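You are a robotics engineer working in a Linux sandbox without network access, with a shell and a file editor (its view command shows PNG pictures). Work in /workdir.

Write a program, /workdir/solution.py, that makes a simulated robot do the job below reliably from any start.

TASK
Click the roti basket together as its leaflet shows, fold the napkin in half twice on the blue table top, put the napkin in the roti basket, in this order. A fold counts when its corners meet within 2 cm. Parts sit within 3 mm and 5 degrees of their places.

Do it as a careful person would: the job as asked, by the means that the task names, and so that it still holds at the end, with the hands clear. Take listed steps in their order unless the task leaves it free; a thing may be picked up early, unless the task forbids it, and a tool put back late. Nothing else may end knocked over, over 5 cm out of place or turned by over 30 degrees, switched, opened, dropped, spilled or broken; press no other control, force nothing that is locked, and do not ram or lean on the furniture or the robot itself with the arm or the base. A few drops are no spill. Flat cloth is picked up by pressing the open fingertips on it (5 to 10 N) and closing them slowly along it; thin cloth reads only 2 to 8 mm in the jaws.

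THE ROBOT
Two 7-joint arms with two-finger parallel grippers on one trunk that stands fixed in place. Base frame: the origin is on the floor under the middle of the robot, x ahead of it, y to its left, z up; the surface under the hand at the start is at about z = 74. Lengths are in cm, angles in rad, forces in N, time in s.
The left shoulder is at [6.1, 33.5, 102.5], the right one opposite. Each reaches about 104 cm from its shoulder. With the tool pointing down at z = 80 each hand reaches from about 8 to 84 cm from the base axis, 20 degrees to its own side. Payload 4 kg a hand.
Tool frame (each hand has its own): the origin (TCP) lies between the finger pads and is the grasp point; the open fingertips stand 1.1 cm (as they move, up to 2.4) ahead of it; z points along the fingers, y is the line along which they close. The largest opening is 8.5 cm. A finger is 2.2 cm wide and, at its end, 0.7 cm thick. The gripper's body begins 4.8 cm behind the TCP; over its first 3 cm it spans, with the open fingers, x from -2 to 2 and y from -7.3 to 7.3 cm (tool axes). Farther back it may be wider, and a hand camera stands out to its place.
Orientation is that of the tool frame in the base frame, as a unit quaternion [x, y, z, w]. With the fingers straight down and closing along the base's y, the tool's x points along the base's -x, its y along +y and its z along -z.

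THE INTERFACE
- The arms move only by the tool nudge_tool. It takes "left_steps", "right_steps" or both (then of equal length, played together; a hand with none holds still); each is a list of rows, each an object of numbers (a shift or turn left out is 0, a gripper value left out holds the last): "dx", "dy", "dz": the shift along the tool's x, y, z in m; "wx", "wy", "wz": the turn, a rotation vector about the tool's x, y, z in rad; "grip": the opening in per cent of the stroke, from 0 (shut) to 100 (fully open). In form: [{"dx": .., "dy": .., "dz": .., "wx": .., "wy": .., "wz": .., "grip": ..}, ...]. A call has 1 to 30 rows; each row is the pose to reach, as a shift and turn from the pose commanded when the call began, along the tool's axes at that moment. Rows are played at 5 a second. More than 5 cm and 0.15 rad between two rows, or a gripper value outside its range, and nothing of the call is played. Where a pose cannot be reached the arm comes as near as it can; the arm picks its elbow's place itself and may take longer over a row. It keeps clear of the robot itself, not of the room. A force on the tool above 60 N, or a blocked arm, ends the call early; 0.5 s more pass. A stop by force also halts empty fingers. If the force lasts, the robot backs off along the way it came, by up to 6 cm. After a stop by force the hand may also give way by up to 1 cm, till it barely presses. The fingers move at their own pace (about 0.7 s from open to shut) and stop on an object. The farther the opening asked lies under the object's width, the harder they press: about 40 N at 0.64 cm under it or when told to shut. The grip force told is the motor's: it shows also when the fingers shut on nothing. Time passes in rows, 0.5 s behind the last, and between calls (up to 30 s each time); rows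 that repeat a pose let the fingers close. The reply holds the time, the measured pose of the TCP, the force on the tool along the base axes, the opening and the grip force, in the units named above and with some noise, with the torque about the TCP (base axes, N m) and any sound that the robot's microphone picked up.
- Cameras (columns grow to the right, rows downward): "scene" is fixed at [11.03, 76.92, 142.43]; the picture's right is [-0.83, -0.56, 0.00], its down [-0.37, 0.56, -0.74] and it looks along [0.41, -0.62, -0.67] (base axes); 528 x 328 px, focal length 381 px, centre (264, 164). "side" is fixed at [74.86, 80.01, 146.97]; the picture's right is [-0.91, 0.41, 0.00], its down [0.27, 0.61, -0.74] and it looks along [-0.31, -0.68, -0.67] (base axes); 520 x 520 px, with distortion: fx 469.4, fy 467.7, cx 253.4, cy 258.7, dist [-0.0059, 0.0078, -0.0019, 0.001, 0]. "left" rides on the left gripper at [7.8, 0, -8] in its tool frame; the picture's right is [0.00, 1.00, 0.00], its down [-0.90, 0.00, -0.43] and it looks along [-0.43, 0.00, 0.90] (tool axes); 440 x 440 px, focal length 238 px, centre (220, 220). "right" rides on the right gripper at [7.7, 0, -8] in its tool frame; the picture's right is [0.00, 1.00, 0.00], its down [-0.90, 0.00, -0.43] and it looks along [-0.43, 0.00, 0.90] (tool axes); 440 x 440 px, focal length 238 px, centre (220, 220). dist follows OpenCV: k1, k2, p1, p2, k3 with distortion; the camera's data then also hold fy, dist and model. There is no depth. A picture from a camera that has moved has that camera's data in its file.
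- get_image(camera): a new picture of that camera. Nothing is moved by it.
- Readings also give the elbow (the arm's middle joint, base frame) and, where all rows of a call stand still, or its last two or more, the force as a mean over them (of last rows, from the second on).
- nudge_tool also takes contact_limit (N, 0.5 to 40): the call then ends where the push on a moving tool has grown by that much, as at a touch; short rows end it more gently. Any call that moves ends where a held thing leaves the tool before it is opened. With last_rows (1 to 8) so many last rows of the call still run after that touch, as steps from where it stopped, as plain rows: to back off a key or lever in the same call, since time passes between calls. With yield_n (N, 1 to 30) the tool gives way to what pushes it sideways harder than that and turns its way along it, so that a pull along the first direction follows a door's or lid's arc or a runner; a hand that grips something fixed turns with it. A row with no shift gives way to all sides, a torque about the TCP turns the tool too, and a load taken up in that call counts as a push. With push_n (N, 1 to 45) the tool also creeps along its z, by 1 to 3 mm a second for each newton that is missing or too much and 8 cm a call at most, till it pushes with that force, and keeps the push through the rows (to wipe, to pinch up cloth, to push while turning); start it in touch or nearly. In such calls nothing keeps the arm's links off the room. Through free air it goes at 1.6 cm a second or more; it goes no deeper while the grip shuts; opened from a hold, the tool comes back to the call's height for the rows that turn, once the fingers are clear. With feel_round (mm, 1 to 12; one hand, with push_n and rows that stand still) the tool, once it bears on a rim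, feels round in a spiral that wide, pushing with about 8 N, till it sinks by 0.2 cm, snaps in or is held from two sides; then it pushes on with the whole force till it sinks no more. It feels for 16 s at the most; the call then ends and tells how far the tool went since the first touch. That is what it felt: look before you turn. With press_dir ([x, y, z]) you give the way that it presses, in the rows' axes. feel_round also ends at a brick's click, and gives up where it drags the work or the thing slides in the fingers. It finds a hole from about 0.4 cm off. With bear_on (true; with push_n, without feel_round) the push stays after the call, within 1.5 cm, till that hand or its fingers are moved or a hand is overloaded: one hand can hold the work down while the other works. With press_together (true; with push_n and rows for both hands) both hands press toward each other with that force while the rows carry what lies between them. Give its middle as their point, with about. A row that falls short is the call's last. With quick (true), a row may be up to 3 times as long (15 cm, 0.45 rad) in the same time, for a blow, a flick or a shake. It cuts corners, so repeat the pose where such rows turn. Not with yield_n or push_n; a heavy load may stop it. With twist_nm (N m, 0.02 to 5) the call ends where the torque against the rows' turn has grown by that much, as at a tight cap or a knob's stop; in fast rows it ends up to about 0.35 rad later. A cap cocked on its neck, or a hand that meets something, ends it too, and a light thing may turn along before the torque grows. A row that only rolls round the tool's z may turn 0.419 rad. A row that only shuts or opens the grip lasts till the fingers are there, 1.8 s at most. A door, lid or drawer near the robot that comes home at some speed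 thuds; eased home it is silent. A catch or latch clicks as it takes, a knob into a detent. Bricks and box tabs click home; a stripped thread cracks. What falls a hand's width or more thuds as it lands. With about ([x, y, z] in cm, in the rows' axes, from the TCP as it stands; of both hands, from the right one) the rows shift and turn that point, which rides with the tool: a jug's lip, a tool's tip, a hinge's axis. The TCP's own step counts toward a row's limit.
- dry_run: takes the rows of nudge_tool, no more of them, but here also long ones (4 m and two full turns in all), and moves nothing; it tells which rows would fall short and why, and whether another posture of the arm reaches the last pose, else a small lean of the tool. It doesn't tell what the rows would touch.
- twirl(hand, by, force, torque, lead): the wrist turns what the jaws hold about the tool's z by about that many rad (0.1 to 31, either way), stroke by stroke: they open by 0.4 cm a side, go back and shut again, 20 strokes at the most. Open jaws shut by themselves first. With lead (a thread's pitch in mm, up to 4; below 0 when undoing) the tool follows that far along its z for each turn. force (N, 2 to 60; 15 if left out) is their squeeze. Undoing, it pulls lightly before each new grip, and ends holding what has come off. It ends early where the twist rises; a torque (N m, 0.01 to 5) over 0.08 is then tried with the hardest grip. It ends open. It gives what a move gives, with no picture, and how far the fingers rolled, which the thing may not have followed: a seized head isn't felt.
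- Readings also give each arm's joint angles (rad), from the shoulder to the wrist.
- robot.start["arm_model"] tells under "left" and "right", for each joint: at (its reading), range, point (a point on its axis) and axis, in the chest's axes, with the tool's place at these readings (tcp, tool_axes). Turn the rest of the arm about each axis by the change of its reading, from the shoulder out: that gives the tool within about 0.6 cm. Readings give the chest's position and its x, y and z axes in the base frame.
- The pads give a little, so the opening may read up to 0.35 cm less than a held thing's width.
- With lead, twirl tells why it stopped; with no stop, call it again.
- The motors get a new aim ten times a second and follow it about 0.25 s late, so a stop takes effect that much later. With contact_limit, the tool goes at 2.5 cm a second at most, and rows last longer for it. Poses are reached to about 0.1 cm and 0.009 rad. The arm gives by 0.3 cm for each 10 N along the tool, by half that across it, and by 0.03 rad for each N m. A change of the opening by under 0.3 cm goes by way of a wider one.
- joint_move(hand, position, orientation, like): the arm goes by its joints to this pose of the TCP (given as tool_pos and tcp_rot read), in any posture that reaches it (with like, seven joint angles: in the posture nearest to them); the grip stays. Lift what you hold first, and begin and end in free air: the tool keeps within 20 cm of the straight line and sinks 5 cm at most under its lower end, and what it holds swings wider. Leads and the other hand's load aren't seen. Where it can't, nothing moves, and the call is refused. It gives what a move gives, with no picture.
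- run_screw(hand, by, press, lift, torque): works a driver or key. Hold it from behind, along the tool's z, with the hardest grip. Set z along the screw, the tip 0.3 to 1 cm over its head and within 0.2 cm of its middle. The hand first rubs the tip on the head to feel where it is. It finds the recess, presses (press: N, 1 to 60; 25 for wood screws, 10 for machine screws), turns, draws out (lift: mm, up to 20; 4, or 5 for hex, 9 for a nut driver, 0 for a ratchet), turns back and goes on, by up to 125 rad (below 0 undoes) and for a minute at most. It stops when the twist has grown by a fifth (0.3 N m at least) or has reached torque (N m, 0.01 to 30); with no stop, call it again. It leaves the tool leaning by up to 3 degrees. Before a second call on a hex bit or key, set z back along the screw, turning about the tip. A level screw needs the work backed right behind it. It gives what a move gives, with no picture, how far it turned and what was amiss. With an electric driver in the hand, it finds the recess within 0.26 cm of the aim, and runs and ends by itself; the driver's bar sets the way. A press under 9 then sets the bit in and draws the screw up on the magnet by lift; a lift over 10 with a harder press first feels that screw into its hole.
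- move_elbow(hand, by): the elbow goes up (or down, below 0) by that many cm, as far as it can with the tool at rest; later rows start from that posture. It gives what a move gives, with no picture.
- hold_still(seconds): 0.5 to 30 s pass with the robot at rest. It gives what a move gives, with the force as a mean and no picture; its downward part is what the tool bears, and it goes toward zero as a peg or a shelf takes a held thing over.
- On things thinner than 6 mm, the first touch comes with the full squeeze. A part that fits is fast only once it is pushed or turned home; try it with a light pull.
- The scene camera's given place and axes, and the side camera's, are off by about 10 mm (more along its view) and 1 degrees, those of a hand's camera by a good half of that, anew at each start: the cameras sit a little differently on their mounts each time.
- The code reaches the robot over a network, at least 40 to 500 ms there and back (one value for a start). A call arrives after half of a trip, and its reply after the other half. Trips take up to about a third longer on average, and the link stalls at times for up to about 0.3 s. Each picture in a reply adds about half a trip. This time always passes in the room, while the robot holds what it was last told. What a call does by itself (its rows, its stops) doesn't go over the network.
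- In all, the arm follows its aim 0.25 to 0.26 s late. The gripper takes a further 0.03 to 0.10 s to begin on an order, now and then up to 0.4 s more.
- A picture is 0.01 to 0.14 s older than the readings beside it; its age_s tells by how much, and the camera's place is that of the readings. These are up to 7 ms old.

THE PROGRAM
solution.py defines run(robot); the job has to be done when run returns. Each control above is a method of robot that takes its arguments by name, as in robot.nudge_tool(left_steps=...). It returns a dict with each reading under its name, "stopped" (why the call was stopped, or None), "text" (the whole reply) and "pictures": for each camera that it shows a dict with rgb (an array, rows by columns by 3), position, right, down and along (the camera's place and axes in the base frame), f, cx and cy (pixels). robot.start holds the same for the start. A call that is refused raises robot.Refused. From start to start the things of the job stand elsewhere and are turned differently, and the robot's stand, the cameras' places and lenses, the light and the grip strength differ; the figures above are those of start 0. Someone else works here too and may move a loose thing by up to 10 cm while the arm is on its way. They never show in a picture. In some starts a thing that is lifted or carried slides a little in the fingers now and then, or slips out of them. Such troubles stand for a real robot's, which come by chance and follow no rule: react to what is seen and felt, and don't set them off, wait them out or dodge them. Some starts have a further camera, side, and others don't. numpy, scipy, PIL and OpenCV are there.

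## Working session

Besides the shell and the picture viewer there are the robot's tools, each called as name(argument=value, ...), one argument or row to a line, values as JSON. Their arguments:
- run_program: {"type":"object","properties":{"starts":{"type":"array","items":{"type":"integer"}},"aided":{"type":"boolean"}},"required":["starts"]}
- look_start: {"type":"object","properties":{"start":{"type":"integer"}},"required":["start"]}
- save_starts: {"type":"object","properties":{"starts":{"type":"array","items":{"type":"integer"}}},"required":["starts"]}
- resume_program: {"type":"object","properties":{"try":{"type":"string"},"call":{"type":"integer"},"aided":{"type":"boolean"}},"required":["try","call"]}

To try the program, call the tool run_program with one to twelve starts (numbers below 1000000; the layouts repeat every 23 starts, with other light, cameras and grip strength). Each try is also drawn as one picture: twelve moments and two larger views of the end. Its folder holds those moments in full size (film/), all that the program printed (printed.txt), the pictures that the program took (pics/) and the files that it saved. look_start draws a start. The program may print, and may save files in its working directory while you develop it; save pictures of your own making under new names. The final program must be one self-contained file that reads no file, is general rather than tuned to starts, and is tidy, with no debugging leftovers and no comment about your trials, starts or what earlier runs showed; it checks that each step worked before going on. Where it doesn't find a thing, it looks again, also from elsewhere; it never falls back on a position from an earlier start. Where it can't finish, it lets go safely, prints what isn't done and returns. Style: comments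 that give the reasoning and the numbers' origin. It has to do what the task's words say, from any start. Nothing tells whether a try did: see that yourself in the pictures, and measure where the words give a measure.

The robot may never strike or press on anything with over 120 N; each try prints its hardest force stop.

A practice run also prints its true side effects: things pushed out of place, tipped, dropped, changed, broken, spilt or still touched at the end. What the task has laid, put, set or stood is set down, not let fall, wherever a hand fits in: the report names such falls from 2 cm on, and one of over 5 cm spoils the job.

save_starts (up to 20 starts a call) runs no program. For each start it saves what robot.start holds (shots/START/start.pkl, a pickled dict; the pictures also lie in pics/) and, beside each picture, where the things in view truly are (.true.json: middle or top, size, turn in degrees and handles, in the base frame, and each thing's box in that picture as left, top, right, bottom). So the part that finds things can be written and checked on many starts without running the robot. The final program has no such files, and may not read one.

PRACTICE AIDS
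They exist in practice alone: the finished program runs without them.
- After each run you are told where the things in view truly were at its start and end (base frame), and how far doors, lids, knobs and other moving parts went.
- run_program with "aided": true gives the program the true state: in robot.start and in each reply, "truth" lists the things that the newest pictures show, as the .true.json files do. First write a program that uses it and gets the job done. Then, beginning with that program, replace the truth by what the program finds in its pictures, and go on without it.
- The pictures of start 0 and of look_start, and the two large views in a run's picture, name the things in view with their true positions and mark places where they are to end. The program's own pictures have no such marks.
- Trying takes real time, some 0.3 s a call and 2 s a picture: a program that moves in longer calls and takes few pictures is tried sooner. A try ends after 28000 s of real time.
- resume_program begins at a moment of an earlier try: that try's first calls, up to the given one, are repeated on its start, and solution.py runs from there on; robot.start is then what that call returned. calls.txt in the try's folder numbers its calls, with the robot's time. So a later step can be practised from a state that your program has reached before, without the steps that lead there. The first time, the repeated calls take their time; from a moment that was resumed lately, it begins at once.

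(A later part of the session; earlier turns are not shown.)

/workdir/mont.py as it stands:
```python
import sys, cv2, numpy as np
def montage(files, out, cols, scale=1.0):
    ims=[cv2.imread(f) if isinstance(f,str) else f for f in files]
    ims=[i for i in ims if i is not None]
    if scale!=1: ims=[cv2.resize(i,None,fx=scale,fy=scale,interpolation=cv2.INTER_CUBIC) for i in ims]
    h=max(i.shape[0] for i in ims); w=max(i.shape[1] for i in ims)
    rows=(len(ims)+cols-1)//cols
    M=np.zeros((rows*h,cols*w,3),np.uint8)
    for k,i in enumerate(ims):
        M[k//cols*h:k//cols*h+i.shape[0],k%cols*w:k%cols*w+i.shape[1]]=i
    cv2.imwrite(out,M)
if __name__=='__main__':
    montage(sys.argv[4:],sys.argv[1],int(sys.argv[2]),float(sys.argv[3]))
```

```bash
cd /workdir; for s in 0 2 4 5 7 8 11 12 14 15 16 19; do echo "# $s"; grep -h '^VAR\|^ST\|^NAP pinch.*' runs/042_start$s/log.txt | sed 's/^NAP pinch.*top/NP top/' | awk 'NR<=8 && !(NR>1 && /^NP/)' | cut -c1-150; done
```

```text
# 0
NP top 75.6 d [26.51 26.71 30.33 30.34 40.81 39.89] op [0.15, 0.18]
VAR 90 5.5
ST flat   max 1.2 t [-0.6  0.2  0.5] r [-0.2  0.1 -0.7] z [0.1 0.4 0.3 0.2] top 76.3 op 0.02 dir 48 mid [48.5  5.4]
ST pinch  max 1.4 t [0.2 0.4 0.7] r [-1.3 -0.5 -1.1] z [0.1 0.5 0.3 0.2] top 76.9 op 0.99 dir 52 mid [48.6  5.3]
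ST hang   max 8.0 t [-3.5  0.5  0.4] r [-4.5 -0.3 -1.2] z [0.1 5.8 0.3 0.2] top 87.4 op 0.99 dir 38 mid [48.3  7.1]
ST flat   max 3.7 t [-1.9  0.4  0.6] r [-3.2 -0.3 -1.1] z [0.1 0.4 0.3 0.2] top 77.7 op 8.51 dir 46 mid [48.1  5.6]
# 2
NP top 76.0 d [26.53 26.62 30.17 30.27 40.81 39.65] op [0.46, 0.2]
VAR 0 5.5
ST flat   max 1.8 t [ 0.   0.9 -0. ] r [ 0.6  1.  -0.6] z [0.9 1.3 0.9 1.1] top 76.8 op 0.0 dir 44 mid [48.1 10.7]
ST pinch  max 1.6 t [0.5 1.1 0.3] r [-0.6  0.7 -0.6] z [1.9 2.5 1.8 1.9] top 77.8 op 1.01 dir 45 mid [48.2 10.6]
ST hang   max 8.0 t [4.6 4.2 0.3] r [-2.  -1.5 -0.7] z [1.7 8.  5.4 2. ] top 88.5 op 0.67 dir 57 mid [47.8 11.2]
ST flat   max 3.0 t [0.2 1.7 0.1] r [ 0.6 -1.9 -0.5] z [1.8 2.2 1.7 1.8] top 77.7 op 8.53 dir 52 mid [47.8  9.2]
# 4
NP top 75.5 d [26.61 26.71 30.33 30.33 40.82 39.94] op [0.16, 0.17]
VAR 45 5.5
ST flat   max 0.8 t [-0.2  0.2  0.5] r [-0.4 -0.1 -0.7] z [0.1 0.4 0.3 0.2] top 76.2 op 0.01 dir 50 mid [43.8  4.6]
ST pinch  max 2.6 t [-0.5  0.7  0.5] r [-1.8 -0.9 -0.7] z [0.1 1.9 0.3 0.2] top 77.0 op 0.22 dir 56 mid [43.8  4.9]
ST hang   max 11.3 t [-1.2  2.8  0.5] r [ -4.9 -10.1  -0.9] z [0.1 6.3 4.4 0.2] top 88.3 op 0.22 dir 48 mid [43.2  6.4]
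ST flat   max 11.7 t [-1.2  5.8  0.5] r [-0.6 -9.9 -0.7] z [0.1 0.5 0.2 0.2] top 77.2 op 8.53 dir 60 mid [43.5  4.5]
# 5
NP top 75.5 d [26.61 26.71 30.33 30.34 40.89 39.87] op [0.17, 0.23]
VAR 135 5.5
ST flat   max 1.0 t [-0.5  0.1  0.5] r [-0.4  0.  -0.7] z [0.1 0.4 0.3 0.2] top 76.3 op 0.0 dir 49 mid [44.1 15.1]
ST pinch  max 2.8 t [ 2.1 -0.1  0.5] r [-1.9 -0.1 -0.6] z [0.1 0.3 0.2 0.2] top 77.0 op 0.17 dir 52 mid [44.1 15.4]
ST hang   max 10.0 t [-0.8 -5.6  0.1] r [-1.5 -2.7 -0.8] z [0.1 9.2 7.9 0.2] top 87.0 op 0.17 dir 30 mid [43.9 17.1]
ST flat   max 5.2 t [-0.3 -3.8  0.5] r [-1.8 -3.5 -0.8] z [0.1 0.3 0.2 0.2] top 77.1 op 8.53 dir 44 mid [43.  15.7]
# 7
NP top 75.5 d [26.24 26.55 30.12 30.21 40.56 39.61] op [0.19, 0.2]
VAR 90 7
ST flat   max 1.8 t [0.6 1.8 0.5] r [-0.4 -0.1 -0.8] z [0.1 0.4 0.1 0.2] top 76.1 op 0.0 dir 49 mid [45.6  5.1]
ST pinch  max 2.0 t [1.3 1.8 0.6] r [-1.1 -0.7 -1.2] z [0.1 0.4 0.1 0.2] top 78.3 op 0.41 dir 44 mid [45.2  5.2]
ST hang   max 3.2 t [ 2.3  0.2 -0.1] r [-1.  -0.9 -1.7] z [5.9 7.9 6.6 6.9] top 89.2 op 0.41 dir 16 mid [45.4  5.7]
ST flat   max 4.8 t [4.5 2.  1.6] r [ 1.8 -0.  -1.8] z [0.1 0.1 0.1 0.1] top 77.7 op 8.52 dir 29 mid [45.4  6.1]
# 8
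NP top 75.9 d [26.28 24.76 30.07 30.3  40.17 38.86] op [0.18, 0.2]
VAR 0 7
ST flat   max 3.7 t [1.1 2.8 1.4] r [-1.7  1.5  0.8] z [0.1 0.5 0.1 0.1] top 78.2 op 0.0 dir 47 mid [45.6  5.2]
ST pinch  max 3.6 t [1.5 2.5 1.7] r [-2.3  1.1  0.6] z [0.1 0.5 0.3 0.3] top 78.2 op 0.43 dir 61 mid [45.6  5.4]
ST hang   max 4.2 t [-1.  -0.7 -1.9] r [-1.4  2.1  1. ] z [ 7.7 11.5 10.9 10.3] top 89.4 op 0.38 dir 73 mid [46.   5.2]
ST flat   max 3.8 t [-0.4  1.7 -0.8] r [-1.1  2.1  1.3] z [0.1 0.4 0.1 0.1] top 78.0 op 8.53 dir 50 mid [46.  5.]
# 11
NP top 75.6 d [26.57 26.68 30.34 30.25 40.81 39.84] op [0.21, 0.19]
VAR 45 7
ST flat   max 1.7 t [-1.2 -1.1  0.4] r [-0.4 -0.1 -0.7] z [0.1 0.4 0.2 0.2] top 76.3 op 0.0 dir 50 mid [48.5  4.6]
ST pinch  max 2.8 t [-0.7 -0.1  0.5] r [-2.6 -0.8 -0.7] z [0.1 0.7 0.3 0.2] top 77.4 op 0.3 dir 53 mid [48.8  5.2]
ST hang   max 8.8 t [2.6 4.4 5.8] r [-5.8 -6.2 -5.3] z [0.1 6.  4.3 4.1] top 88.9 op 0.3 dir 68 mid [49.6  5.9]
ST flat   max 9.8 t [1.  5.1 5.3] r [-1.7 -7.2 -8.3] z [0.1 0.5 0.1 0.1] top 77.2 op 8.53 dir 59 mid [48.8  4.3]
# 12
NP top 75.6 d [26.51 26.71 30.24 30.25 40.74 39.82] op [0.18, 0.2]
VAR 135 7
ST flat   max 0.9 t [-0.3  0.4  0.3] r [-0.2  0.2 -0.7] z [0.1 0.4 0.3 0.2] top 76.2 op 0.02 dir 48 mid [43.9  4.5]
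ST pinch  max 6.0 t [4.  2.6 0.5] r [-3.1 -0.5 -0.7] z [0.1 3.3 1.8 0.2] top 77.3 op 0.3 dir 59 mid [44.2  4.7]
ST hang   max 13.1 t [4.3 3.3 0.4] r [-5.4 -1.3 -0.7] z [ 0.1 11.2 10.3  0.2] top 88.4 op 0.3 dir 52 mid [43.8  6.5]
ST flat   max 3.6 t [ 2.4 -0.5  0.4] r [-2.5 -0.5 -0.7] z [0.1 0.3 0.2 0.2] top 76.7 op 8.53 dir 52 mid [43.6  4.4]
# 14
NP top 75.5 d [26.31 26.71 30.33 30.35 40.82 39.75] op [0.15, 0.16]
VAR 90 8.5
ST flat   max 1.0 t [-0.3  0.7  0.4] r [-0.3  0.  -0.6] z [0.1 0.4 0.2 0.2] top 76.3 op 0.0 dir 46 mid [49.   4.9]
ST pinch  max 1.2 t [1.  1.1 0.6] r [-0.6 -0.2 -0.8] z [0.1 0.4 0.2 0.2] top 78.3 op 0.91 dir 42 mid [49.2  5.2]
ST hang   max 8.2 t [-1.2  0.6  0.5] r [-1.7  0.6 -0.7] z [0.1 8.  0.3 0.1] top 88.9 op 0.89 dir 37 mid [49.3  5. ]
ST flat   max 3.7 t [0.6 0.1 0.4] r [-2.1  1.5 -0.5] z [0.1 0.6 0.1 0.1] top 77.4 op 8.5 dir 45 mid [49.4  4. ]
# 15
NP top 75.6 d [26.71 26.52 30.36 30.15 40.81 39.78] op [0.31, 0.22]
VAR 0 8.5
ST flat   max 1.3 t [-0.4  0.8  0.4] r [-0.7 -0.2 -0.6] z [0.1 0.4 0.2 0.2] top 76.9 op 0.0 dir 49 mid [44.   8.1]
ST pinch  max 2.2 t [-0.7  0.5  0.5] r [-2.1 -0.6 -0.7] z [0.1 0.4 0.3 0.2] top 77.8 op 0.93 dir 56 mid [44.6  9. ]
ST hang   max 4.3 t [-0.6 -0.3 -0.3] r [-0.3  0.9 -0.1] z [3.6 7.8 7.1 5.8] top 89.1 op 0.88 dir 71 mid [44.   8.7]
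ST flat   max 2.0 t [-0.7  1.1  0.6] r [-0.3 -0.7 -1.2] z [0.1 1.  0.2 0.2] top 77.4 op 8.51 dir 48 mid [44.7  8.1]
# 16
NP top 75.5 d [26.57 26.66 30.32 30.21 40.77 39.83] op [0.23, 0.19]
VAR 45 8.5
ST flat   max 1.2 t [-0.7  0.5  0.5] r [-0.8 -0.5 -0.7] z [0.1 0.4 0.3 0.2] top 76.6 op 0.0 dir 49 mid [46.3  6.1]
ST pinch  max 5.0 t [-0.3 -0.7 -0. ] r [-4.1 -1.8 -0.9] z [0.1 3.  1.3 0.3] top 78.0 op 0.36 dir 49 mid [46.4  6.7]
ST hang   max 8.0 t [-1.3 -1.7 -0.4] r [-1.  -1.3 -2.4] z [0.1 7.9 7.1 4.7] top 89.6 op 0.36 dir 71 mid [47.4  5.2]
ST flat   max 6.1 t [-5.1 -5.7 -2.9] r [ 2.2  1.4 -3.4] z [0.1 0.2 0.1 0.2] top 77.0 op 8.44 dir 52 mid [45.8  5.6]
# 19
NP top 75.6 d [26.31 26.71 30.33 30.25 40.75 39.75] op [0.2, 0.21]
VAR 135 8.5
ST flat   max 1.4 t [0.6 1.3 0.7] r [-0.4 -0.1 -0.7] z [1.2 1.6 1.7 1.3] top 76.2 op 0.0 dir 45 mid [48.1  4.5]
ST pinch  max 3.1 t [ 0.2  0.6 -0.2] r [-3.  -0.5 -1.2] z [1.8 1.  1.8 1.5] top 78.0 op 0.84 dir 44 mid [48.6  4.6]
ST hang   max 11.6 t [-2.   3.5  1.3] r [-2.1 -1.8 -2. ] z [ 0.1 11.3  6.1  6.4] top 88.4 op 0.81 dir 49 mid [48.   4.1]
ST flat   max 3.2 t [0.2 2.1 2.6] r [ 0.4 -0.3 -1.7] z [0.1 0.4 1.1 0.2] top 76.9 op 8.5 dir 54 mid [48.8  3.8]
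```

```bash
cd /workdir && head -12 runs/042_start8/log.txt | cut -c1-250; ls runs/042_start8/*.png | head -20; python - <<'E'
import cv2,glob
from mont import montage
ims=[]
for s in (8,7):
    g=sorted(glob.glob(f'runs/042_start{s}/0*.png'))
    f=[x for x in g if any(k in x for k in('pinch','carry','fold'))][:6]
    ims+=[cv2.resize(cv2.imread(x)[70:270,150:400],None,fx=2,fy=2,interpolation=cv2.INTER_CUBIC) for x in (f[0],f[1],f[3],f[5])]
montage(ims,'v.png',4)
E
```

```text
   003 sight napkin [(0.97, [55.5, -6.9], 3), (0.6, [91.8, -10.5], 3)]
mount right [-0.7  -0.   -0.21  0.53 -0.03  0.52] 34.8
== napkin [55.54 -6.09 74.1 ] [55.19  4.9  74.1 ] [ 56.47 -17.99  74.1 ] err [-0.21  0.01 -0.03] [ 0.54 -4.1   0.  ] [-0.38  3.21 -0.05]
NAP pinch 62.5 [[41.6, 7.6, 74.1], [45.6, -22.2, 74.1], [70.3, -20.5, 74.2], [67.8, 9.7, 74.1]] top 75.9 d [26.28 24.76 30.07 30.3  40.17 38.86] op [0.18, 0.2]
NAP carry 67.0 [[60.4, 10.0, 77.1], [58.4, -18.3, 80.7], [62.5, -19.0, 76.9], [62.5, 10.2, 77.2]] top 92.0 d [ 2.11  5.63 28.6  29.2  29.08 29.01] op [0.18, 0.2]
NAP carry 73.6 [[53.9, 9.5, 74.1], [48.4, -20.2, 74.1], [55.1, -19.2, 74.2], [54.0, 11.0, 74.1]] top 76.3 d [ 1.5   6.77 30.2  30.22 28.73 31.7 ] op [0.18, 0.2]
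NAP fold1 82.3 [[54.0, 9.5, 74.1], [48.4, -20.2, 74.1], [55.1, -19.2, 74.2], [54.1, 10.9, 74.1]] top 76.7 d [ 1.4   6.77 30.22 30.12 28.72 31.62] op [8.53, 0.2]
NAP carry 90.6 [[53.6, 9.6, 74.1], [52.1, 9.1, 74.5], [53.3, 12.6, 74.1], [53.6, 11.0, 74.1]] top 78.1 d [1.4  3.72 1.63 1.63 3.01 2.45] op [8.53, 0.16]
NAP fold2 103.2 [[52.1, 10.2, 74.1], [50.1, 9.7, 74.5], [51.1, 13.2, 74.1], [51.6, 11.7, 74.1]] top 78.2 d [1.58 3.66 2.1  1.58 3.16 2.53] op [8.53, 0.0]
VAR 0 7
ST flat   max 3.7 t [1.1 2.8 1.4] r [-1.7  1.5  0.8] z [0.1 0.5 0.1 0.1] top 78.2 op 0.0 dir 47 mid [45.6  5.2]
NAP pinch 126.2 [[50.1, 10.6, 74.1], [47.7, 9.3, 74.5], [48.4, 12.8, 74.3], [48.9, 12.0, 74.3]] top 78.2 d [1.85 3.57 2.76 0.94 2.79 2.96] op [8.53, 0.43]
runs/042_start8/001_lab_fold_l.png
runs/042_start8/002_lab_fold_r.png
runs/042_start8/003_survey_r.png
runs/042_start8/004_calibrate_r.png
runs/042_start8/005_calibrate_r.png
runs/042_start8/006_calibrate_r.png
runs/042_start8/007_calibrate_r.png
runs/042_start8/008_calibrate_r.png
runs/042_start8/009_look_down_r.png
runs/042_start8/010_pinch.png
runs/042_start8/011_carry.png
runs/042_start8/012_carry.png
runs/042_start8/013_fold1.png
runs/042_start8/014_carry.png
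runs/042_start8/015_fold2.png
runs/042_start8/016_pinch.png
runs/042_start8/017_pinch.png
runs/042_start8/018_hang.png
runs/042_start8/019_look_down_r.png
runs/042_start8/020_pinch.png
```

View /workdir/v.png

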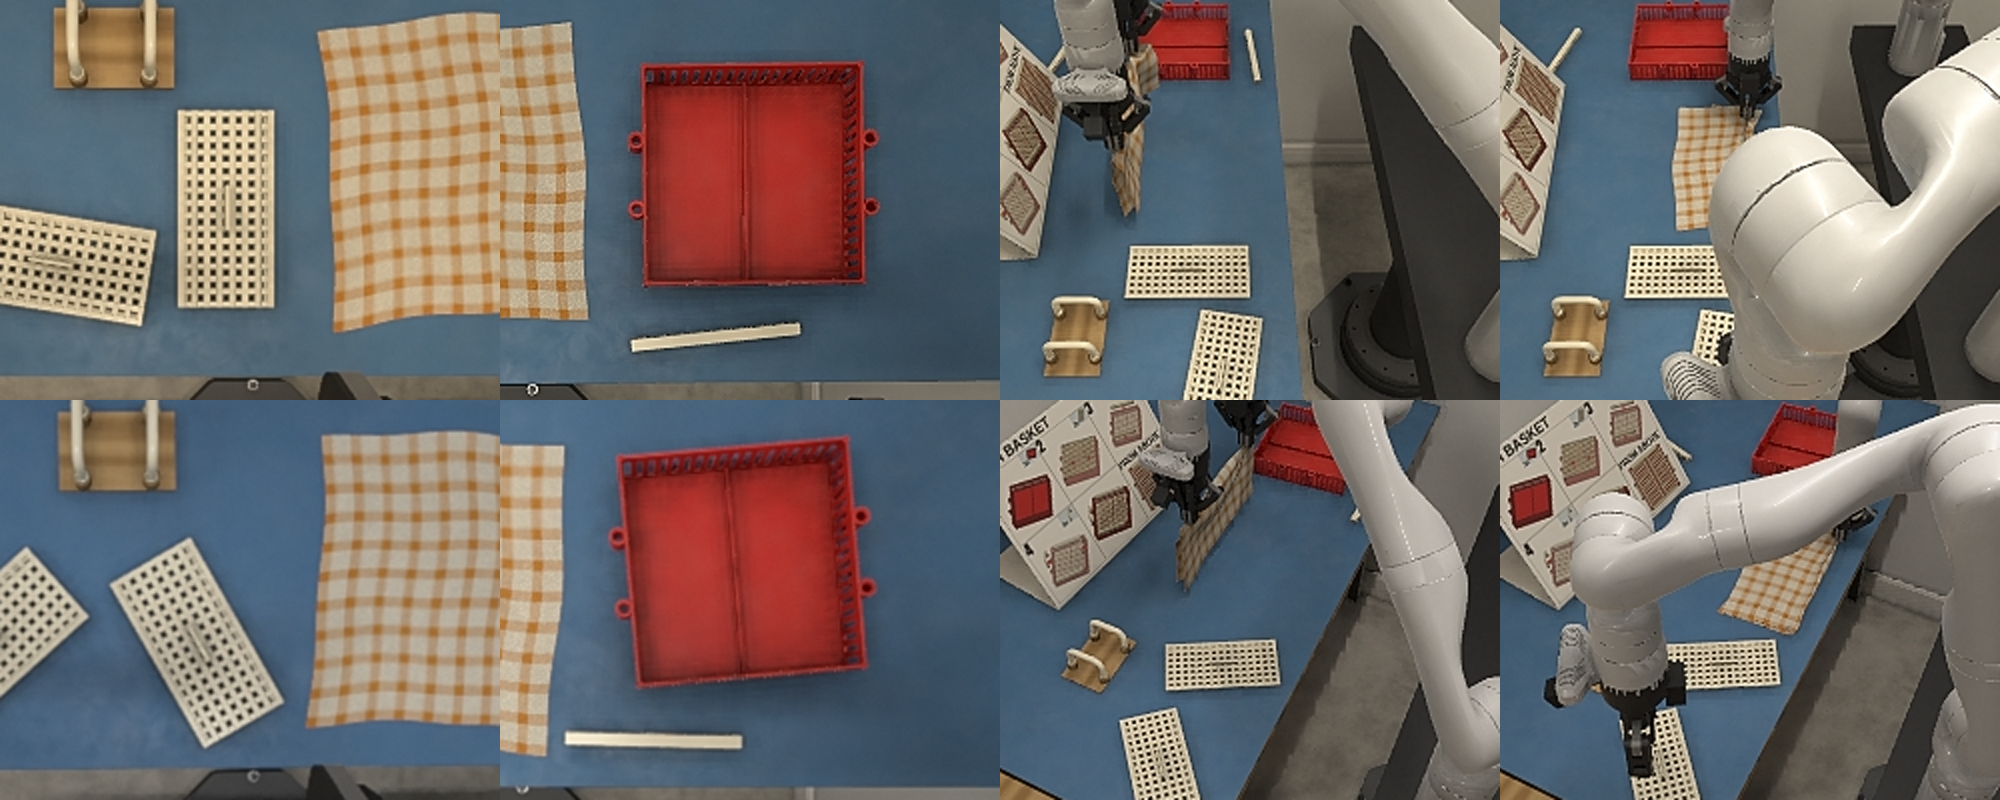

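```bash
cd /workdir && for s in 0 2 4 5 7 8 11 12 14 15 16 19; do echo "# $s"; grep -h '^PIN' runs/041_start$s/log.txt | cut -c1-100 | sed -n '1p;$p'; done; echo; cat l2.py | cut -c1-250; for s in $(ls -d runs/040_start* | head -12); do echo "# $s"; grep -h '' $s/log.txt | cut -c1-130 | head -0; done
```

```text
# 0
PIN v0 L 1.9 2.0 R 2.1 1.7 op 0.2 0.14 z 76.56 top 75.5 len0 30.4 30.4 off [ 0.01 -0.01]
PIN v0 L 1.5 2.0 R 2.0 1.2 op 0.19 0.21 z 76.53 top 75.7 len0 29.8 29.6 off [-0.05 -0.03]
# 2
PIN v1 L 1.8 2.1 R 2.1 1.6 op 0.24 0.17 z 77.3 top 76.2 len0 30.3 30.3 off [ 0.02 -0.05]
PIN v1 L 1.7 1.9 R 1.9 1.4 op 0.23 0.2 z 76.54 top 75.8 len0 30.0 29.8 off [ 0.05 -0.06]
# 4
PIN v2 L 1.8 2.2 R 1.5 1.7 op 0.15 0.15 z 76.52 top 75.5 len0 30.3 30.4 off [-0.07 -0.02]
PIN v2 L 0.9 1.6 R 1.6 1.2 op 0.19 0.15 z 76.54 top 75.8 len0 28.8 30.0 off [-0.19  0.11]
# 5
PIN v3 L 2.0 2.0 R 2.5 1.9 op 0.2 0.21 z 76.52 top 75.6 len0 30.4 30.4 off [-0.08 -0.13]
PIN v3 L 1.7 1.6 R 2.6 2.9 op 0.16 0.2 z 76.52 top 76.3 len0 29.9 29.9 off [-0.02  0.04]
# 7
PIN v0 L 1.9 1.9 R 2.0 1.6 op 0.2 0.2 z 76.54 top 75.5 len0 30.3 30.3 off [0.   0.03]
PIN v0 L 1.5 2.0 R 1.8 1.6 op 0.21 0.21 z 76.54 top 75.6 len0 30.1 30.2 off [-0.13 -0.05]
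# 8
PIN v1 L 1.7 2.2 R 2.0 1.7 op 0.21 0.2 z 76.52 top 75.6 len0 30.3 30.3 off [-0.17 -0.13]
PIN v1 L 1.7 1.8 R 2.0 1.5 op 0.19 0.18 z 76.54 top 75.6 len0 30.0 30.0 off [-0.    0.14]
# 11
PIN v2 L 1.6 2.2 R 2.0 1.6 op 0.19 0.19 z 76.54 top 75.6 len0 30.4 30.3 off [0.   0.14]
PIN v2 L 1.5 1.9 R 1.4 1.2 op 0.21 0.2 z 76.52 top 75.6 len0 29.8 29.9 off [ 0.08 -0.02]
# 12
PIN v3 L 1.9 2.0 R 2.1 1.7 op 0.27 0.23 z 76.53 top 75.5 len0 30.3 30.4 off [-0.   0.1]
PIN v3 L 1.6 1.4 R 2.1 1.3 op 0.21 0.22 z 76.51 top 75.6 len0 29.4 29.9 off [0.09 0.09]
# 14
PIN v0 L 3.3 2.6 R 1.9 1.6 op 0.2 0.17 z 76.6 top 75.6 len0 30.4 30.4 off [ 0.07 -0.1 ]
PIN v0 L 3.3 2.6 R 1.9 1.6 op 0.2 0.17 z 76.6 top 75.6 len0 30.4 30.4 off [ 0.07 -0.1 ]
# 15
PIN v1 L 1.7 2.1 R 1.8 1.7 op 0.18 0.24 z 76.52 top 75.5 len0 30.4 30.4 off [-0.14 -0.09]
PIN v1 L 1.7 1.9 R 2.1 1.4 op 0.22 0.22 z 76.51 top 75.7 len0 30.1 30.0 off [0.05 0.17]
# 16
PIN v2 L 1.5 2.3 R 1.5 1.4 op 0.18 0.19 z 76.55 top 75.6 len0 30.4 30.3 off [-0.06  0.06]
PIN v2 L 1.6 1.7 R 1.5 1.5 op 0.2 0.19 z 76.54 top 75.6 len0 29.7 30.0 off [ 0.03 -0.02]
# 19
PIN v3 L 1.8 1.9 R 2.2 1.6 op 0.21 0.26 z 76.5 top 75.6 len0 30.3 30.4 off [-0.04  0.1 ]
PIN v3 L 1.9 1.4 R 2.5 2.9 op 0.36 0.32 z 76.54 top 76.6 len0 29.9 29.7 off [ 0.06 -0.06]

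def corners(s):
    r=s.arms.robot.get_image(camera='scene'); t=[t for t in r['truth'] if t['name']=='napkin'][0]; D.top=t.get('top_z'); return np.array(t['own_corners'])
def lab_pinch(F,c,site,force,W):
    a=F.arms; f=0.5+site/30.3; left,right=c[0]+f*(c[3]-c[0]),c[1]+f*(c[2]-c[1]); left[2]=right[2]=74.1
    middle,yaw=(left+right)/2,azimuth(left-right); half=np.linalg.norm(left-right)/2-INSET; tools=both_ends(middle,yaw,half)
    if a.pose('left').p[2]>88:
        for h in HANDS[::-1]: a.travel(h,both_ends(middle+9*UP,yaw,half)[h],W)
    a.move_both({h:t.shifted(3*UP) for h,t in tools.items()},grip=W); a.move_both({h:t.shifted(0.8*UP) for h,t in tools.items()},1.5,grip=W)
    both=lambda rows,**k:a.nudge(left_steps=rows,right_steps=rows,**k)
    both([{}]*8,push_n=force)
    st=lambda:' '.join(f"{a.opening(h):.2f} {a.reply[h+'_grasp_force']:4.1f} {a.reply[h+'_wrist_force'][2]:4.1f} {a.pose(h).p[2]:.2f} |" for h in HANDS)
    print(f"SITE {site} F{force} W{W} top {D.top}",st())
    for j,w in enumerate(np.linspace(W,0,int(W/0.34))[1:7]):
        t0=a.reply['t']; both([{'grip':100*w/STROKE}],push_n=force); s=st(); dt=a.reply['t']-t0
        c1=corners(F); d=(c1-c)@heading(yaw-90)*[1,1,-1,-1]
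        print(f"  {w:.2f} dt {dt:.1f} {s} L {d[0]:.1f} {d[3]:.1f} R {d[1]:.1f} {d[2]:.1f} top {D.top}")
    return middle,yaw,half,tools
def undo(F,tools,W):
    a=F.arms; rows=[{'grip':100*w/STROKE} for w in np.linspace(2.4,W+0.6,6)]
    a.nudge(left_steps=rows,right_steps=rows,push_n=5); a.move_both({h:t.shifted(3*UP) for h,t in tools.items()},1.5)
def run(robot):
    start_log(); scene=Scene(Arms(robot)); F=Folding(scene); a=scene.arms
    for hand,y in zip(HANDS,(28,-28)): a.unwind(hand,Pose([44,y,105],down(0,15)))
    for j,site in enumerate((0,8.6,-8.6,4.3,-4.3)):
        middle,yaw,half,tools=lab_pinch(F,corners(F),site,(7,10,4.5)[(D.start+j)%3],4.2); undo(F,tools,4.2)
# runs/040_start0
# runs/040_start14
# runs/040_start15
# runs/040_start4
# runs/040_start5
# runs/040_start8
```

```bash
cd /workdir && for s in 0 14 15 4 5 8; do echo "# $s"; awk '/^SITE/{printf "%s %s %s :", $2,$3,$6} /^  [0-9]/{n=NF; printf " [%s %s/%s %s/%s %s]", $1,$(n-6),$(n-5),$(n-3),$(n-2),$n; c++; if(c%6==0) print ""}' runs/040_start$s/log.txt; done; ls runs/040_start14 runs/040_start14/pics | head -20; cat l1.py | cut -c1-220 | head -40
```

```text
# 0
0 F7 74.2 : [3.82 0.3/0.1 0.3/0.2 74.2] [3.44 0.7/0.2 0.5/0.4 75.0] [3.05 0.8/0.4 0.7/0.6 75.2] [2.67 0.9/0.7 0.9/0.8 75.4] [2.29 1.2/0.8 1.0/1.0 75.5] [1.91 1.3/1.1 1.2/1.3 75.5]
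8.6 F10 74.3 : [3.82 0.5/0.2 0.0/0.2 74.8] [3.44 0.5/0.4 0.2/0.3 75.0] [3.05 0.5/0.6 0.4/0.5 75.2] [2.67 0.7/0.8 0.6/0.7 75.3] [2.29 0.9/0.9 0.7/0.9 75.4] [1.91 1.1/1.2 1.1/1.1 75.5]
-8.6 F4.5 75.4 : [3.82 0.4/-0.0 0.2/-0.0 75.3] [3.44 0.6/-0.0 0.5/-0.0 75.3] [3.05 0.7/-0.0 0.6/-0.0 75.2] [2.67 1.0/-0.0 0.8/-0.0 75.4] [2.29 1.1/-0.0 1.0/-0.0 75.5] [1.91 1.4/0.1 1.2/-0.0 75.6]
4.3 F7 75.4 : [3.82 0.0/0.2 0.0/0.1 75.3] [3.44 0.0/0.4 0.0/0.3 75.2] [3.05 0.0/0.5 0.0/0.4 75.2] [2.67 0.0/0.7 0.0/0.7 75.4] [2.29 0.0/0.9 0.0/0.8 75.5] [1.91 -0.0/1.0 0.9/1.3 75.5]
-4.3 F10 75.7 : [3.82 0.1/-0.0 0.6/-0.0 75.6] [3.44 0.2/-0.0 0.6/-0.0 75.5] [3.05 0.5/-0.0 0.6/-0.0 75.5] [2.67 0.8/-0.0 0.8/-0.0 75.4] [2.29 1.0/-0.0 0.9/-0.0 75.6] [1.91 1.3/-0.0 1.1/-0.0 75.7]
# 14
0 F4.5 74.2 : [3.82 0.4/0.1 0.4/0.2 74.2] [3.44 0.6/0.4 0.5/0.4 74.9] [3.05 0.8/0.7 0.7/0.6 75.3] [2.67 1.0/0.8 0.9/0.7 75.5] [2.29 1.3/1.1 1.0/0.9 75.5] [1.91 1.6/1.3 1.2/1.2 75.5]
8.6 F7 74.5 : [3.82 0.2/0.2 0.1/0.3 74.8] [3.44 0.4/0.3 0.3/0.5 75.1] [3.05 0.6/0.5 0.4/0.7 75.2] [2.67 0.7/0.7 0.6/0.8 75.4] [2.29 0.9/0.9 0.9/1.0 75.5] [1.91 1.1/1.2 1.2/1.2 75.6]
-8.6 F10 75.5 : [3.82 0.6/-0.0 0.4/-0.0 75.5] [3.44 0.9/-0.0 0.5/-0.0 75.4] [3.05 1.0/-0.0 0.8/-0.0 75.3] [2.67 1.2/-0.0 1.0/-0.0 75.4] [2.29 1.3/-0.0 1.1/-0.0 75.5] [1.91 1.5/-0.0 1.4/-0.0 75.6]
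4.3 F4.5 75.6 : [3.82 0.0/0.1 0.0/0.2 75.3] [3.44 0.0/0.3 0.0/0.3 75.3] [3.05 0.0/0.4 0.0/0.6 75.2] [2.67 0.0/0.6 0.0/0.8 75.4] [2.29 0.0/0.8 0.0/0.9 75.5] [1.91 -0.1/0.9 0.0/1.1 75.5]
-4.3 F7 75.4 : [3.82 -0.0/-0.0 0.4/-0.0 75.3] [3.44 0.2/-0.0 0.6/-0.0 75.3] [3.05 0.5/-0.0 0.8/-0.0 75.3] [2.67 0.6/-0.0 1.0/-0.0 75.3] [2.29 0.9/-0.0 1.2/-0.0 75.4] [1.91 1.0/-0.0 1.4/-0.0 75.5]
# 15
0 F7 74.2 : [3.82 0.4/0.2 0.5/0.3 74.3] [3.44 0.6/0.3 0.6/0.4 74.9] [3.05 0.8/0.7 0.9/0.6 75.2] [2.67 1.0/0.9 0.9/0.8 75.5] [2.29 1.2/1.1 1.1/1.0 75.5] [1.91 1.7/1.2 1.3/1.2 75.5]
8.6 F10 74.4 : [3.82 0.1/0.2 0.0/0.2 74.4] [3.44 0.2/0.3 0.1/0.4 75.0] [3.05 0.5/0.6 0.3/0.6 75.2] [2.67 0.6/0.8 0.5/0.8 75.4] [2.29 0.9/1.0 0.7/1.0 75.6] [1.91 1.1/1.0 0.9/1.2 75.5]
-8.6 F4.5 75.4 : [3.82 0.4/-0.0 0.2/-0.0 75.3] [3.44 0.5/-0.0 0.4/-0.0 75.2] [3.05 0.7/-0.0 0.6/-0.0 75.3] [2.67 0.9/-0.0 0.8/-0.0 75.4] [2.29 1.1/-0.0 1.0/-0.0 75.5] [1.91 1.3/-0.0 1.2/-0.0 75.6]
4.3 F7 75.3 : [3.82 0.0/0.3 0.0/0.2 75.2] [3.44 0.0/0.5 0.0/0.3 75.2] [3.05 0.0/0.7 0.0/0.5 75.3] [2.67 0.0/0.9 0.0/0.7 75.4] [2.29 0.0/1.0 0.0/0.8 75.5] [1.91 0.2/1.1 0.0/1.1 75.5]
-4.3 F10 75.3 : [3.82 0.3/-0.0 0.1/-0.0 75.3] [3.44 0.4/-0.0 0.6/-0.0 75.3] [3.05 0.6/-0.0 0.6/-0.0 75.3] [2.67 1.0/-0.0 0.8/-0.0 75.3] [2.29 1.1/-0.0 0.9/-0.0 75.4] [1.91 1.2/-0.0 1.3/-0.0 75.5]
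# 4
0 F10 74.2 : [3.82 0.3/0.2 0.6/0.2 74.8] [3.44 0.5/0.3 0.6/0.4 75.1] [3.05 0.7/0.5 0.7/0.5 75.2] [2.67 0.9/0.7 0.9/0.8 75.4] [2.29 1.1/0.9 1.1/1.0 75.5] [1.91 1.3/1.1 1.2/1.2 75.5]
8.6 F4.5 74.4 : [3.82 0.0/0.2 -0.0/0.2 74.3] [3.44 0.1/0.4 0.2/0.5 75.1] [3.05 0.3/0.5 0.4/0.6 75.2] [2.67 0.7/0.7 0.5/0.8 75.3] [2.29 0.7/0.9 0.8/1.0 75.5] [1.91 0.9/1.1 1.0/1.1 75.6]
-8.6 F7 75.4 : [3.82 0.4/-0.0 0.3/-0.0 75.4] [3.44 0.6/-0.0 0.5/-0.0 75.3] [3.05 0.9/-0.0 0.7/-0.0 75.2] [2.67 1.1/-0.0 0.8/-0.0 75.4] [2.29 1.2/-0.0 1.1/-0.0 75.5] [1.91 1.4/-0.0 1.2/-0.0 75.5]
4.3 F10 75.5 : [3.82 0.0/0.3 0.0/0.1 75.4] [3.44 0.0/0.4 0.0/0.2 75.3] [3.05 0.0/0.6 0.0/0.4 75.3] [2.67 0.0/0.6 0.0/0.6 75.4] [2.29 0.0/0.8 0.0/0.9 75.5] [1.91 0.0/1.2 0.0/1.0 75.6]
-4.3 F4.5 75.4 : [3.82 0.2/-0.0 0.1/-0.0 75.3] [3.44 0.3/-0.0 0.5/-0.0 75.3] [3.05 0.6/-0.0 0.6/-0.0 75.3] [2.67 0.8/-0.0 0.7/-0.0 75.4] [2.29 1.0/-0.0 0.8/-0.0 75.4] [1.91 1.2/-0.0 1.1/-0.0 75.5]
# 5
0 F4.5 74.2 : [3.82 0.4/0.2 0.4/0.3 74.2] [3.44 0.5/0.5 0.6/0.4 75.1] [3.05 0.7/0.6 0.7/0.7 75.3] [2.67 0.9/0.9 0.9/0.8 75.4] [2.29 1.1/1.0 1.1/1.1 75.5] [1.91 1.3/1.3 1.2/1.2 75.5]
8.6 F7 74.3 : [3.82 0.2/0.3 0.2/0.3 74.8] [3.44 0.2/0.3 0.3/0.4 75.0] [3.05 0.6/0.7 0.5/0.7 75.2] [2.67 0.7/0.8 0.7/0.9 75.4] [2.29 1.0/0.8 0.9/1.0 75.5] [1.91 1.1/0.8 1.2/1.3 75.5]
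-8.6 F10 75.4 : [3.82 0.5/-0.0 0.5/-0.0 75.3] [3.44 0.7/-0.1 0.7/-0.0 75.2] [3.05 1.0/-0.1 0.7/-0.0 75.3] [2.67 1.1/-0.1 0.8/-0.0 75.4] [2.29 1.3/-0.1 1.1/-0.0 75.5] [1.91 1.5/-0.1 1.3/-0.0 75.6]
4.3 F4.5 75.4 : [3.82 0.0/0.3 0.0/0.2 75.3] [3.44 0.0/0.4 0.0/0.5 75.2] [3.05 0.0/0.6 0.0/0.6 75.3] [2.67 0.0/0.7 0.0/0.8 75.4] [2.29 0.0/0.9 0.0/1.0 75.5] [1.91 0.1/1.1 0.0/1.2 75.5]
-4.3 F7 75.4 : [3.82 0.4/-0.0 0.2/-0.0 75.5] [3.44 0.5/-0.0 0.3/-0.0 75.4] [3.05 0.7/-0.0 0.5/-0.0 75.3] [2.67 0.9/-0.0 0.8/-0.0 75.3] [2.29 1.1/-0.0 0.9/-0.0 75.5] [1.91 1.3/-0.0 1.2/-0.0 75.5]
# 8
0 F4.5 74.2 : [3.82 0.2/0.2 0.2/0.3 74.2] [3.44 0.5/0.4 0.4/0.5 75.0] [3.05 0.7/0.5 0.6/0.6 75.2] [2.67 0.8/0.7 0.7/0.9 75.4] [2.29 1.0/1.0 0.9/1.0 75.5] [1.91 1.2/1.1 1.5/1.3 75.5]
8.6 F7 74.6 : [3.82 0.1/0.1 0.0/0.3 74.5] [3.44 0.2/0.4 0.1/0.6 74.9] [3.05 0.5/0.6 0.3/0.7 75.1] [2.67 0.6/0.9 0.5/0.8 75.3] [2.29 0.8/0.9 0.8/0.9 75.4] [1.91 1.1/1.0 1.0/1.2 75.5]
-8.6 F10 75.4 : [3.82 0.5/-0.0 0.3/-0.0 75.3] [3.44 0.8/-0.0 0.5/-0.0 75.2] [3.05 0.8/-0.0 0.8/-0.0 75.3] [2.67 1.1/-0.0 0.9/-0.1 75.4] [2.29 1.3/0.0 1.0/-0.1 75.5] [1.91 1.5/0.0 1.4/0.1 75.6]
4.3 F4.5 75.4 : [3.82 0.0/0.3 0.0/0.2 75.3] [3.44 0.0/0.4 0.0/0.3 75.2] [3.05 0.0/0.5 0.0/0.6 75.3] [2.67 -0.1/0.8 0.0/0.8 75.5] [2.29 -0.1/0.9 0.0/1.0 75.6] [1.91 0.2/1.1 -0.1/1.2 75.6]
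-4.3 F7 75.3 : [3.82 0.1/-0.0 0.2/-0.0 75.3] [3.44 0.2/-0.0 0.4/-0.0 75.3] [3.05 0.5/-0.0 0.6/-0.0 75.3] [2.67 0.6/-0.0 0.9/-0.0 75.4] [2.29 0.9/-0.0 0.9/-0.0 75.5] [1.91 1.1/-0.0 1.2/-0.0 75.5]
runs/040_start14:
calls.txt
film
film.png
log.txt
pics
printed.txt
solution.py

runs/040_start14/pics:
000_left.json
000_left.png
000_right.json
000_right.png
000_scene.json
000_scene.png
000_side.json
000_side.png
005_scene.json
005_scene.png
def corners(s):
    r=s.arms.robot.get_image(camera='scene'); return np.array([t for t in r['truth'] if t['name']=='napkin'][0]['own_corners'])
def lab_pinch(F,c,mode,force,W,rng,shots=False):
    a=F.arms; left,right=(c[0]+c[3])/2,(c[1]+c[2])/2; left[2]=right[2]=74.1
    off=rng.normal(0,0.1,2); left[0]+=off[0]; right[0]+=off[1]
    middle,yaw=(left+right)/2,azimuth(left-right); half=np.linalg.norm(left-right)/2-INSET; tools=both_ends(middle,yaw,half)
    if a.pose('left').p[2]>88:
        for h in HANDS[::-1]: a.travel(h,both_ends(middle+9*UP,yaw,half)[h],W)
    a.move_both({h:t.shifted(3*UP) for h,t in tools.items()},grip=W); a.move_both({h:t.shifted(0.8*UP) for h,t in tools.items()},1.5,grip=W)
    both=lambda rows,**k:a.nudge(left_steps=rows,right_steps=rows,**k)
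    both([{}]*8,push_n=force); t0=a.reply['t']
    if shots: [F.scene.look(h,'pre') for h in HANDS]; t0=a.reply['t']
    ws=np.linspace(W,0,int(W/0.34)); Z=dict(dx=0.,dy=0.,dz=0.,wx=0.,wy=0.,wz=0.)
    if mode==0: rows=[dict(Z,grip=100*w/STROKE) for w in np.r_[W,ws,0,0,0]]
    if mode==1: rows=[{}]*2+[{'grip':100*w/STROKE} for w in ws]+[{'grip':0}]
    if mode==2: rows=[{}]*2+[r for w in ws for r in({'grip':100*w/STROKE},{})]+[{'grip':0}]
    both(rows,push_n=force); dt=a.reply['t']-t0; both([{}]*2)
    if shots: [F.scene.look(h,'post') for h in HANDS]
    c1=corners(F); d=(c1-c)@heading(yaw-90)*[1,1,-1,-1]
    print(f"PIN m{mode} F{force} W{W} dt {dt:.1f} L {d[0]:.1f} {d[3]:.1f} R {d[1]:.1f} {d[2]:.1f} op {a.opening('left')} {a.opening('right')} gf {a.reply['left_grasp_force']} len0 {np.linalg.norm(c[0]-c[3]):.1f} {np.lina
    return middle,yaw,half,tools
def undo(F,tools,W):
    a=F.arms; rows=[{'grip':100*w/STROKE} for w in np.linspace(0.6,W+0.6,8)]
    a.nudge(left_steps=rows,right_steps=rows,push_n=5); a.move_both({h:t.shifted(3*UP) for h,t in tools.items()},1.5)
def run(robot):
    start_log(); scene=Scene(Arms(robot)); F=Folding(scene); a=scene.arms; rng=np.random.default_rng(D.start)
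    for hand,y in zip(HANDS,(28,-28)): a.unwind(hand,Pose([44,y,105],down(0,15)))
    V=[(0,7),(1,7),(2,7),(1,5),(1,9.5),(2,5)]
    for j in range(7):
        m,f=V[(j+D.start)%6] if j<6 else (1,7)
        middle,yaw,half,tools=lab_pinch(F,corners(F),m,f,4.2,rng,shots=j in(0,6))
        if j<6: undo(F,tools,4.2)
    E=25; crease=np.array([middle[0]-14,4,74]); 
    def go(knots,steps):
        poses=[both_ends(k[:3],k[3],half-0.1) for k in polyline(knots,steps)]
        if not a.play({h:[p[h] for p in poses] for h in HANDS}): print('play fail')
    K=lambda s,z:(*at_height(crease-s*NEAR,middle[2]+z),90)
    here=(*middle,yaw)
    for j in range(4):
        hang=np.array(K(21,17)); risen=np.r_[(here+0.77*(hang-here))[:2],hang[2],90]
```

```bash
cd /workdir && python - <<'E'
import glob,numpy as np
np.set_printoptions(precision=1,suppress=True,linewidth=200)
def tr(c,az):
    r=np.array([np.cos(np.radians(az)),np.sin(np.radians(az))]); t=np.array([-r[1],r[0]]); e=(c[1:]-c[0])[:,:2]; return f"t{e@t} r{e@r}"
for f in sorted(glob.glob('runs/033_start*/log.txt'),key=lambda f:int(f.split('start')[1].split('/')[0])):
    R={}
    for l in open(f):
        if l.startswith('RES'): v=[float(x) for x in l.split()[1:]]; R[int(v[0])]=(v[1:4],np.array(v[4:16]).reshape(4,3),np.array(v[16:28]).reshape(4,3))
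    if 3 in R:
        phi=R[3][0][0]; print(R[3][0],'|',tr(R[3][1],45),'|',tr(R[2][2],83+phi-5),'|',tr(R[3][2],83+phi),R[3][2][:,2]-74)
E
```

```text
[0.0, 0.0, 6.5] | t[0.4 1.6 0.2] r[-0.4 -0.2 -0.6] | t[0.3 1.4 0. ] r[-1.3 -0.8 -0.9] | t[3.5 4.2 2.2] r[-2.1 -1.8 -1.4] [0.5 0.7 0.5 0.5]
[15.0, 0.0, 6.5] | t[-0.1  1.3  0.1] r[-0.6 -0.3 -0.7] | t[-0.2  1.1  0. ] r[-0.9 -0.6 -0.8] | t[0.6 2.1 0.2] r[-1.3 -1.1 -0.8] [0.5 0.7 0.5 0.6]
[30.0, 0.0, 6.5] | t[-0.6  0.5  0.2] r[-0.6 -0.2 -0.6] | t[-0.4  0.6  0.2] r[-0.9 -0.4 -0.8] | t[0.1 0.9 0.6] r[-1.2 -0.9 -0.9] [0.5 0.8 0.6 0.6]
[0.0, -30.0, 6.5] | t[0.4 1.4 0.1] r[-0.4 -0.1 -0.7] | t[ 0.3  1.4 -0.1] r[-0.9 -1.1 -0.8] | t[0.7 2.3 0.5] r[-0.8 -1.1 -0.9] [0.5 0.7 0.5 0.6]
[15.0, -30.0, 6.5] | t[-0.4  1.2 -0.1] r[-0.4 -0.1 -0.6] | t[ 0.1  1.4 -0.1] r[-1.3 -1.3 -0.5] | t[0.4 1.6 0.1] r[-1.7 -1.6 -0.6] [0.5 0.8 0.6 0.6]
[30.0, -30.0, 6.5] | t[-0.6  0.5  0.3] r[-0.4 -0.2 -0.7] | t[-0.2  0.5  0.3] r[-0.6 -0.5 -0.9] | t[-0.4  0.7  0.5] r[ 0.1 -0.1 -0.6] [0.5 0.6 0.5 0.5]
[0.0, 0.0, 9.0] | t[-0.6  0.4  0.1] r[-0.5 -0.1 -0.6] | t[-0.5  0.6  0.1] r[-0.8 -0.4 -0.7] | t[-0.2  1.1  0.1] r[-1.3 -0.8 -0.7] [0.6 0.9 0.6 0.6]
[15.0, 0.0, 9.0] | t[-0.7  0.1  0.1] r[-0.1  0.2 -0.7] | t[-0.6  0.   0. ] r[-0.6 -0.1 -0.6] | t[0.1 0.9 0.5] r[-0.9 -0.4 -0.6] [0.5 0.8 0.6 0.6]
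[30.0, 0.0, 9.0] | t[0.1 1.1 0.1] r[-0.5 -0.3 -0.8] | t[ 0.   1.  -0.1] r[-0.7 -0.6 -0.8] | t[-0.3  1.   0.2] r[-0.9 -0.8 -0.9] [0.5 0.8 0.6 0.6]
[0.0, -30.0, 9.0] | t[0.1 1.3 0.1] r[-0.4 -0.1 -0.6] | t[-0.3  1.3 -0.2] r[-0.9 -0.8 -0.9] | t[0.  1.9 0.2] r[-0.5 -0.5 -0.7] [0.5 0.6 0.5 0.6]
[15.0, -30.0, 9.0] | t[-0.4  0.8  0.1] r[-0.6 -0.2 -0.6] | t[-0.2  0.6  0. ] r[-1.  -0.5 -0.6] | t[1.5 2.3 0.4] r[-1.4 -0.8 -0.6] [0.5 0.8 0.5 0.6]
[30.0, -30.0, 9.0] | t[0.1 1.2 0.1] r[-0.6 -0.2 -0.7] | t[0.4 1.3 0.1] r[-0.9 -0.4 -0.7] | t[0.5 1.6 0.3] r[-0.5 -0.4 -0.5] [0.5 0.9 0.5 0.6]
```

```bash
cd /workdir; tail -32 runs/038_start22/calls.txt | cut -c1-150; for s in 1 7 17 20 21 22; do echo $s $(grep -h 'NAP fold2' runs/038_start$s/log.txt | cut -c1-18); done
```

```text
246 431.4 s nudge_tool
247 433.2 s nudge_tool
248 434.1 s nudge_tool
249 436.6 s nudge_tool
250 438.8 s nudge_tool
251 440.6 s nudge_tool
252 442.0 s nudge_tool
253 442.1 s get_image
254 445.9 s nudge_tool
255 446.1 s get_image
256 449.9 s nudge_tool
257 450.1 s get_image
258 452.6 s nudge_tool
259 453.4 s nudge_tool
260 454.6 s nudge_tool
261 456.8 s nudge_tool
262 461.4 s nudge_tool
263 461.5 s get_image
264 466.4 s nudge_tool
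265 469.3 s nudge_tool
266 469.4 s get_image
267 474.3 s nudge_tool
268 474.4 s get_image
269 475.5 s nudge_tool
270 479.1 s nudge_tool
271 480.9 s nudge_tool
272 481.0 s get_image
273 483.6 s nudge_tool
274 483.7 s get_image
275 483.9 s get_image
276 484.0 s get_image
277 484.2 s get_image
1 NAP fold2 392.5 [[
7 NAP fold2 455.2 [[
17 NAP fold2 461.9 [[
20 NAP fold2 421.9 [[
21 NAP fold2 368.5 [[
22 NAP fold2 442.0 [[
```

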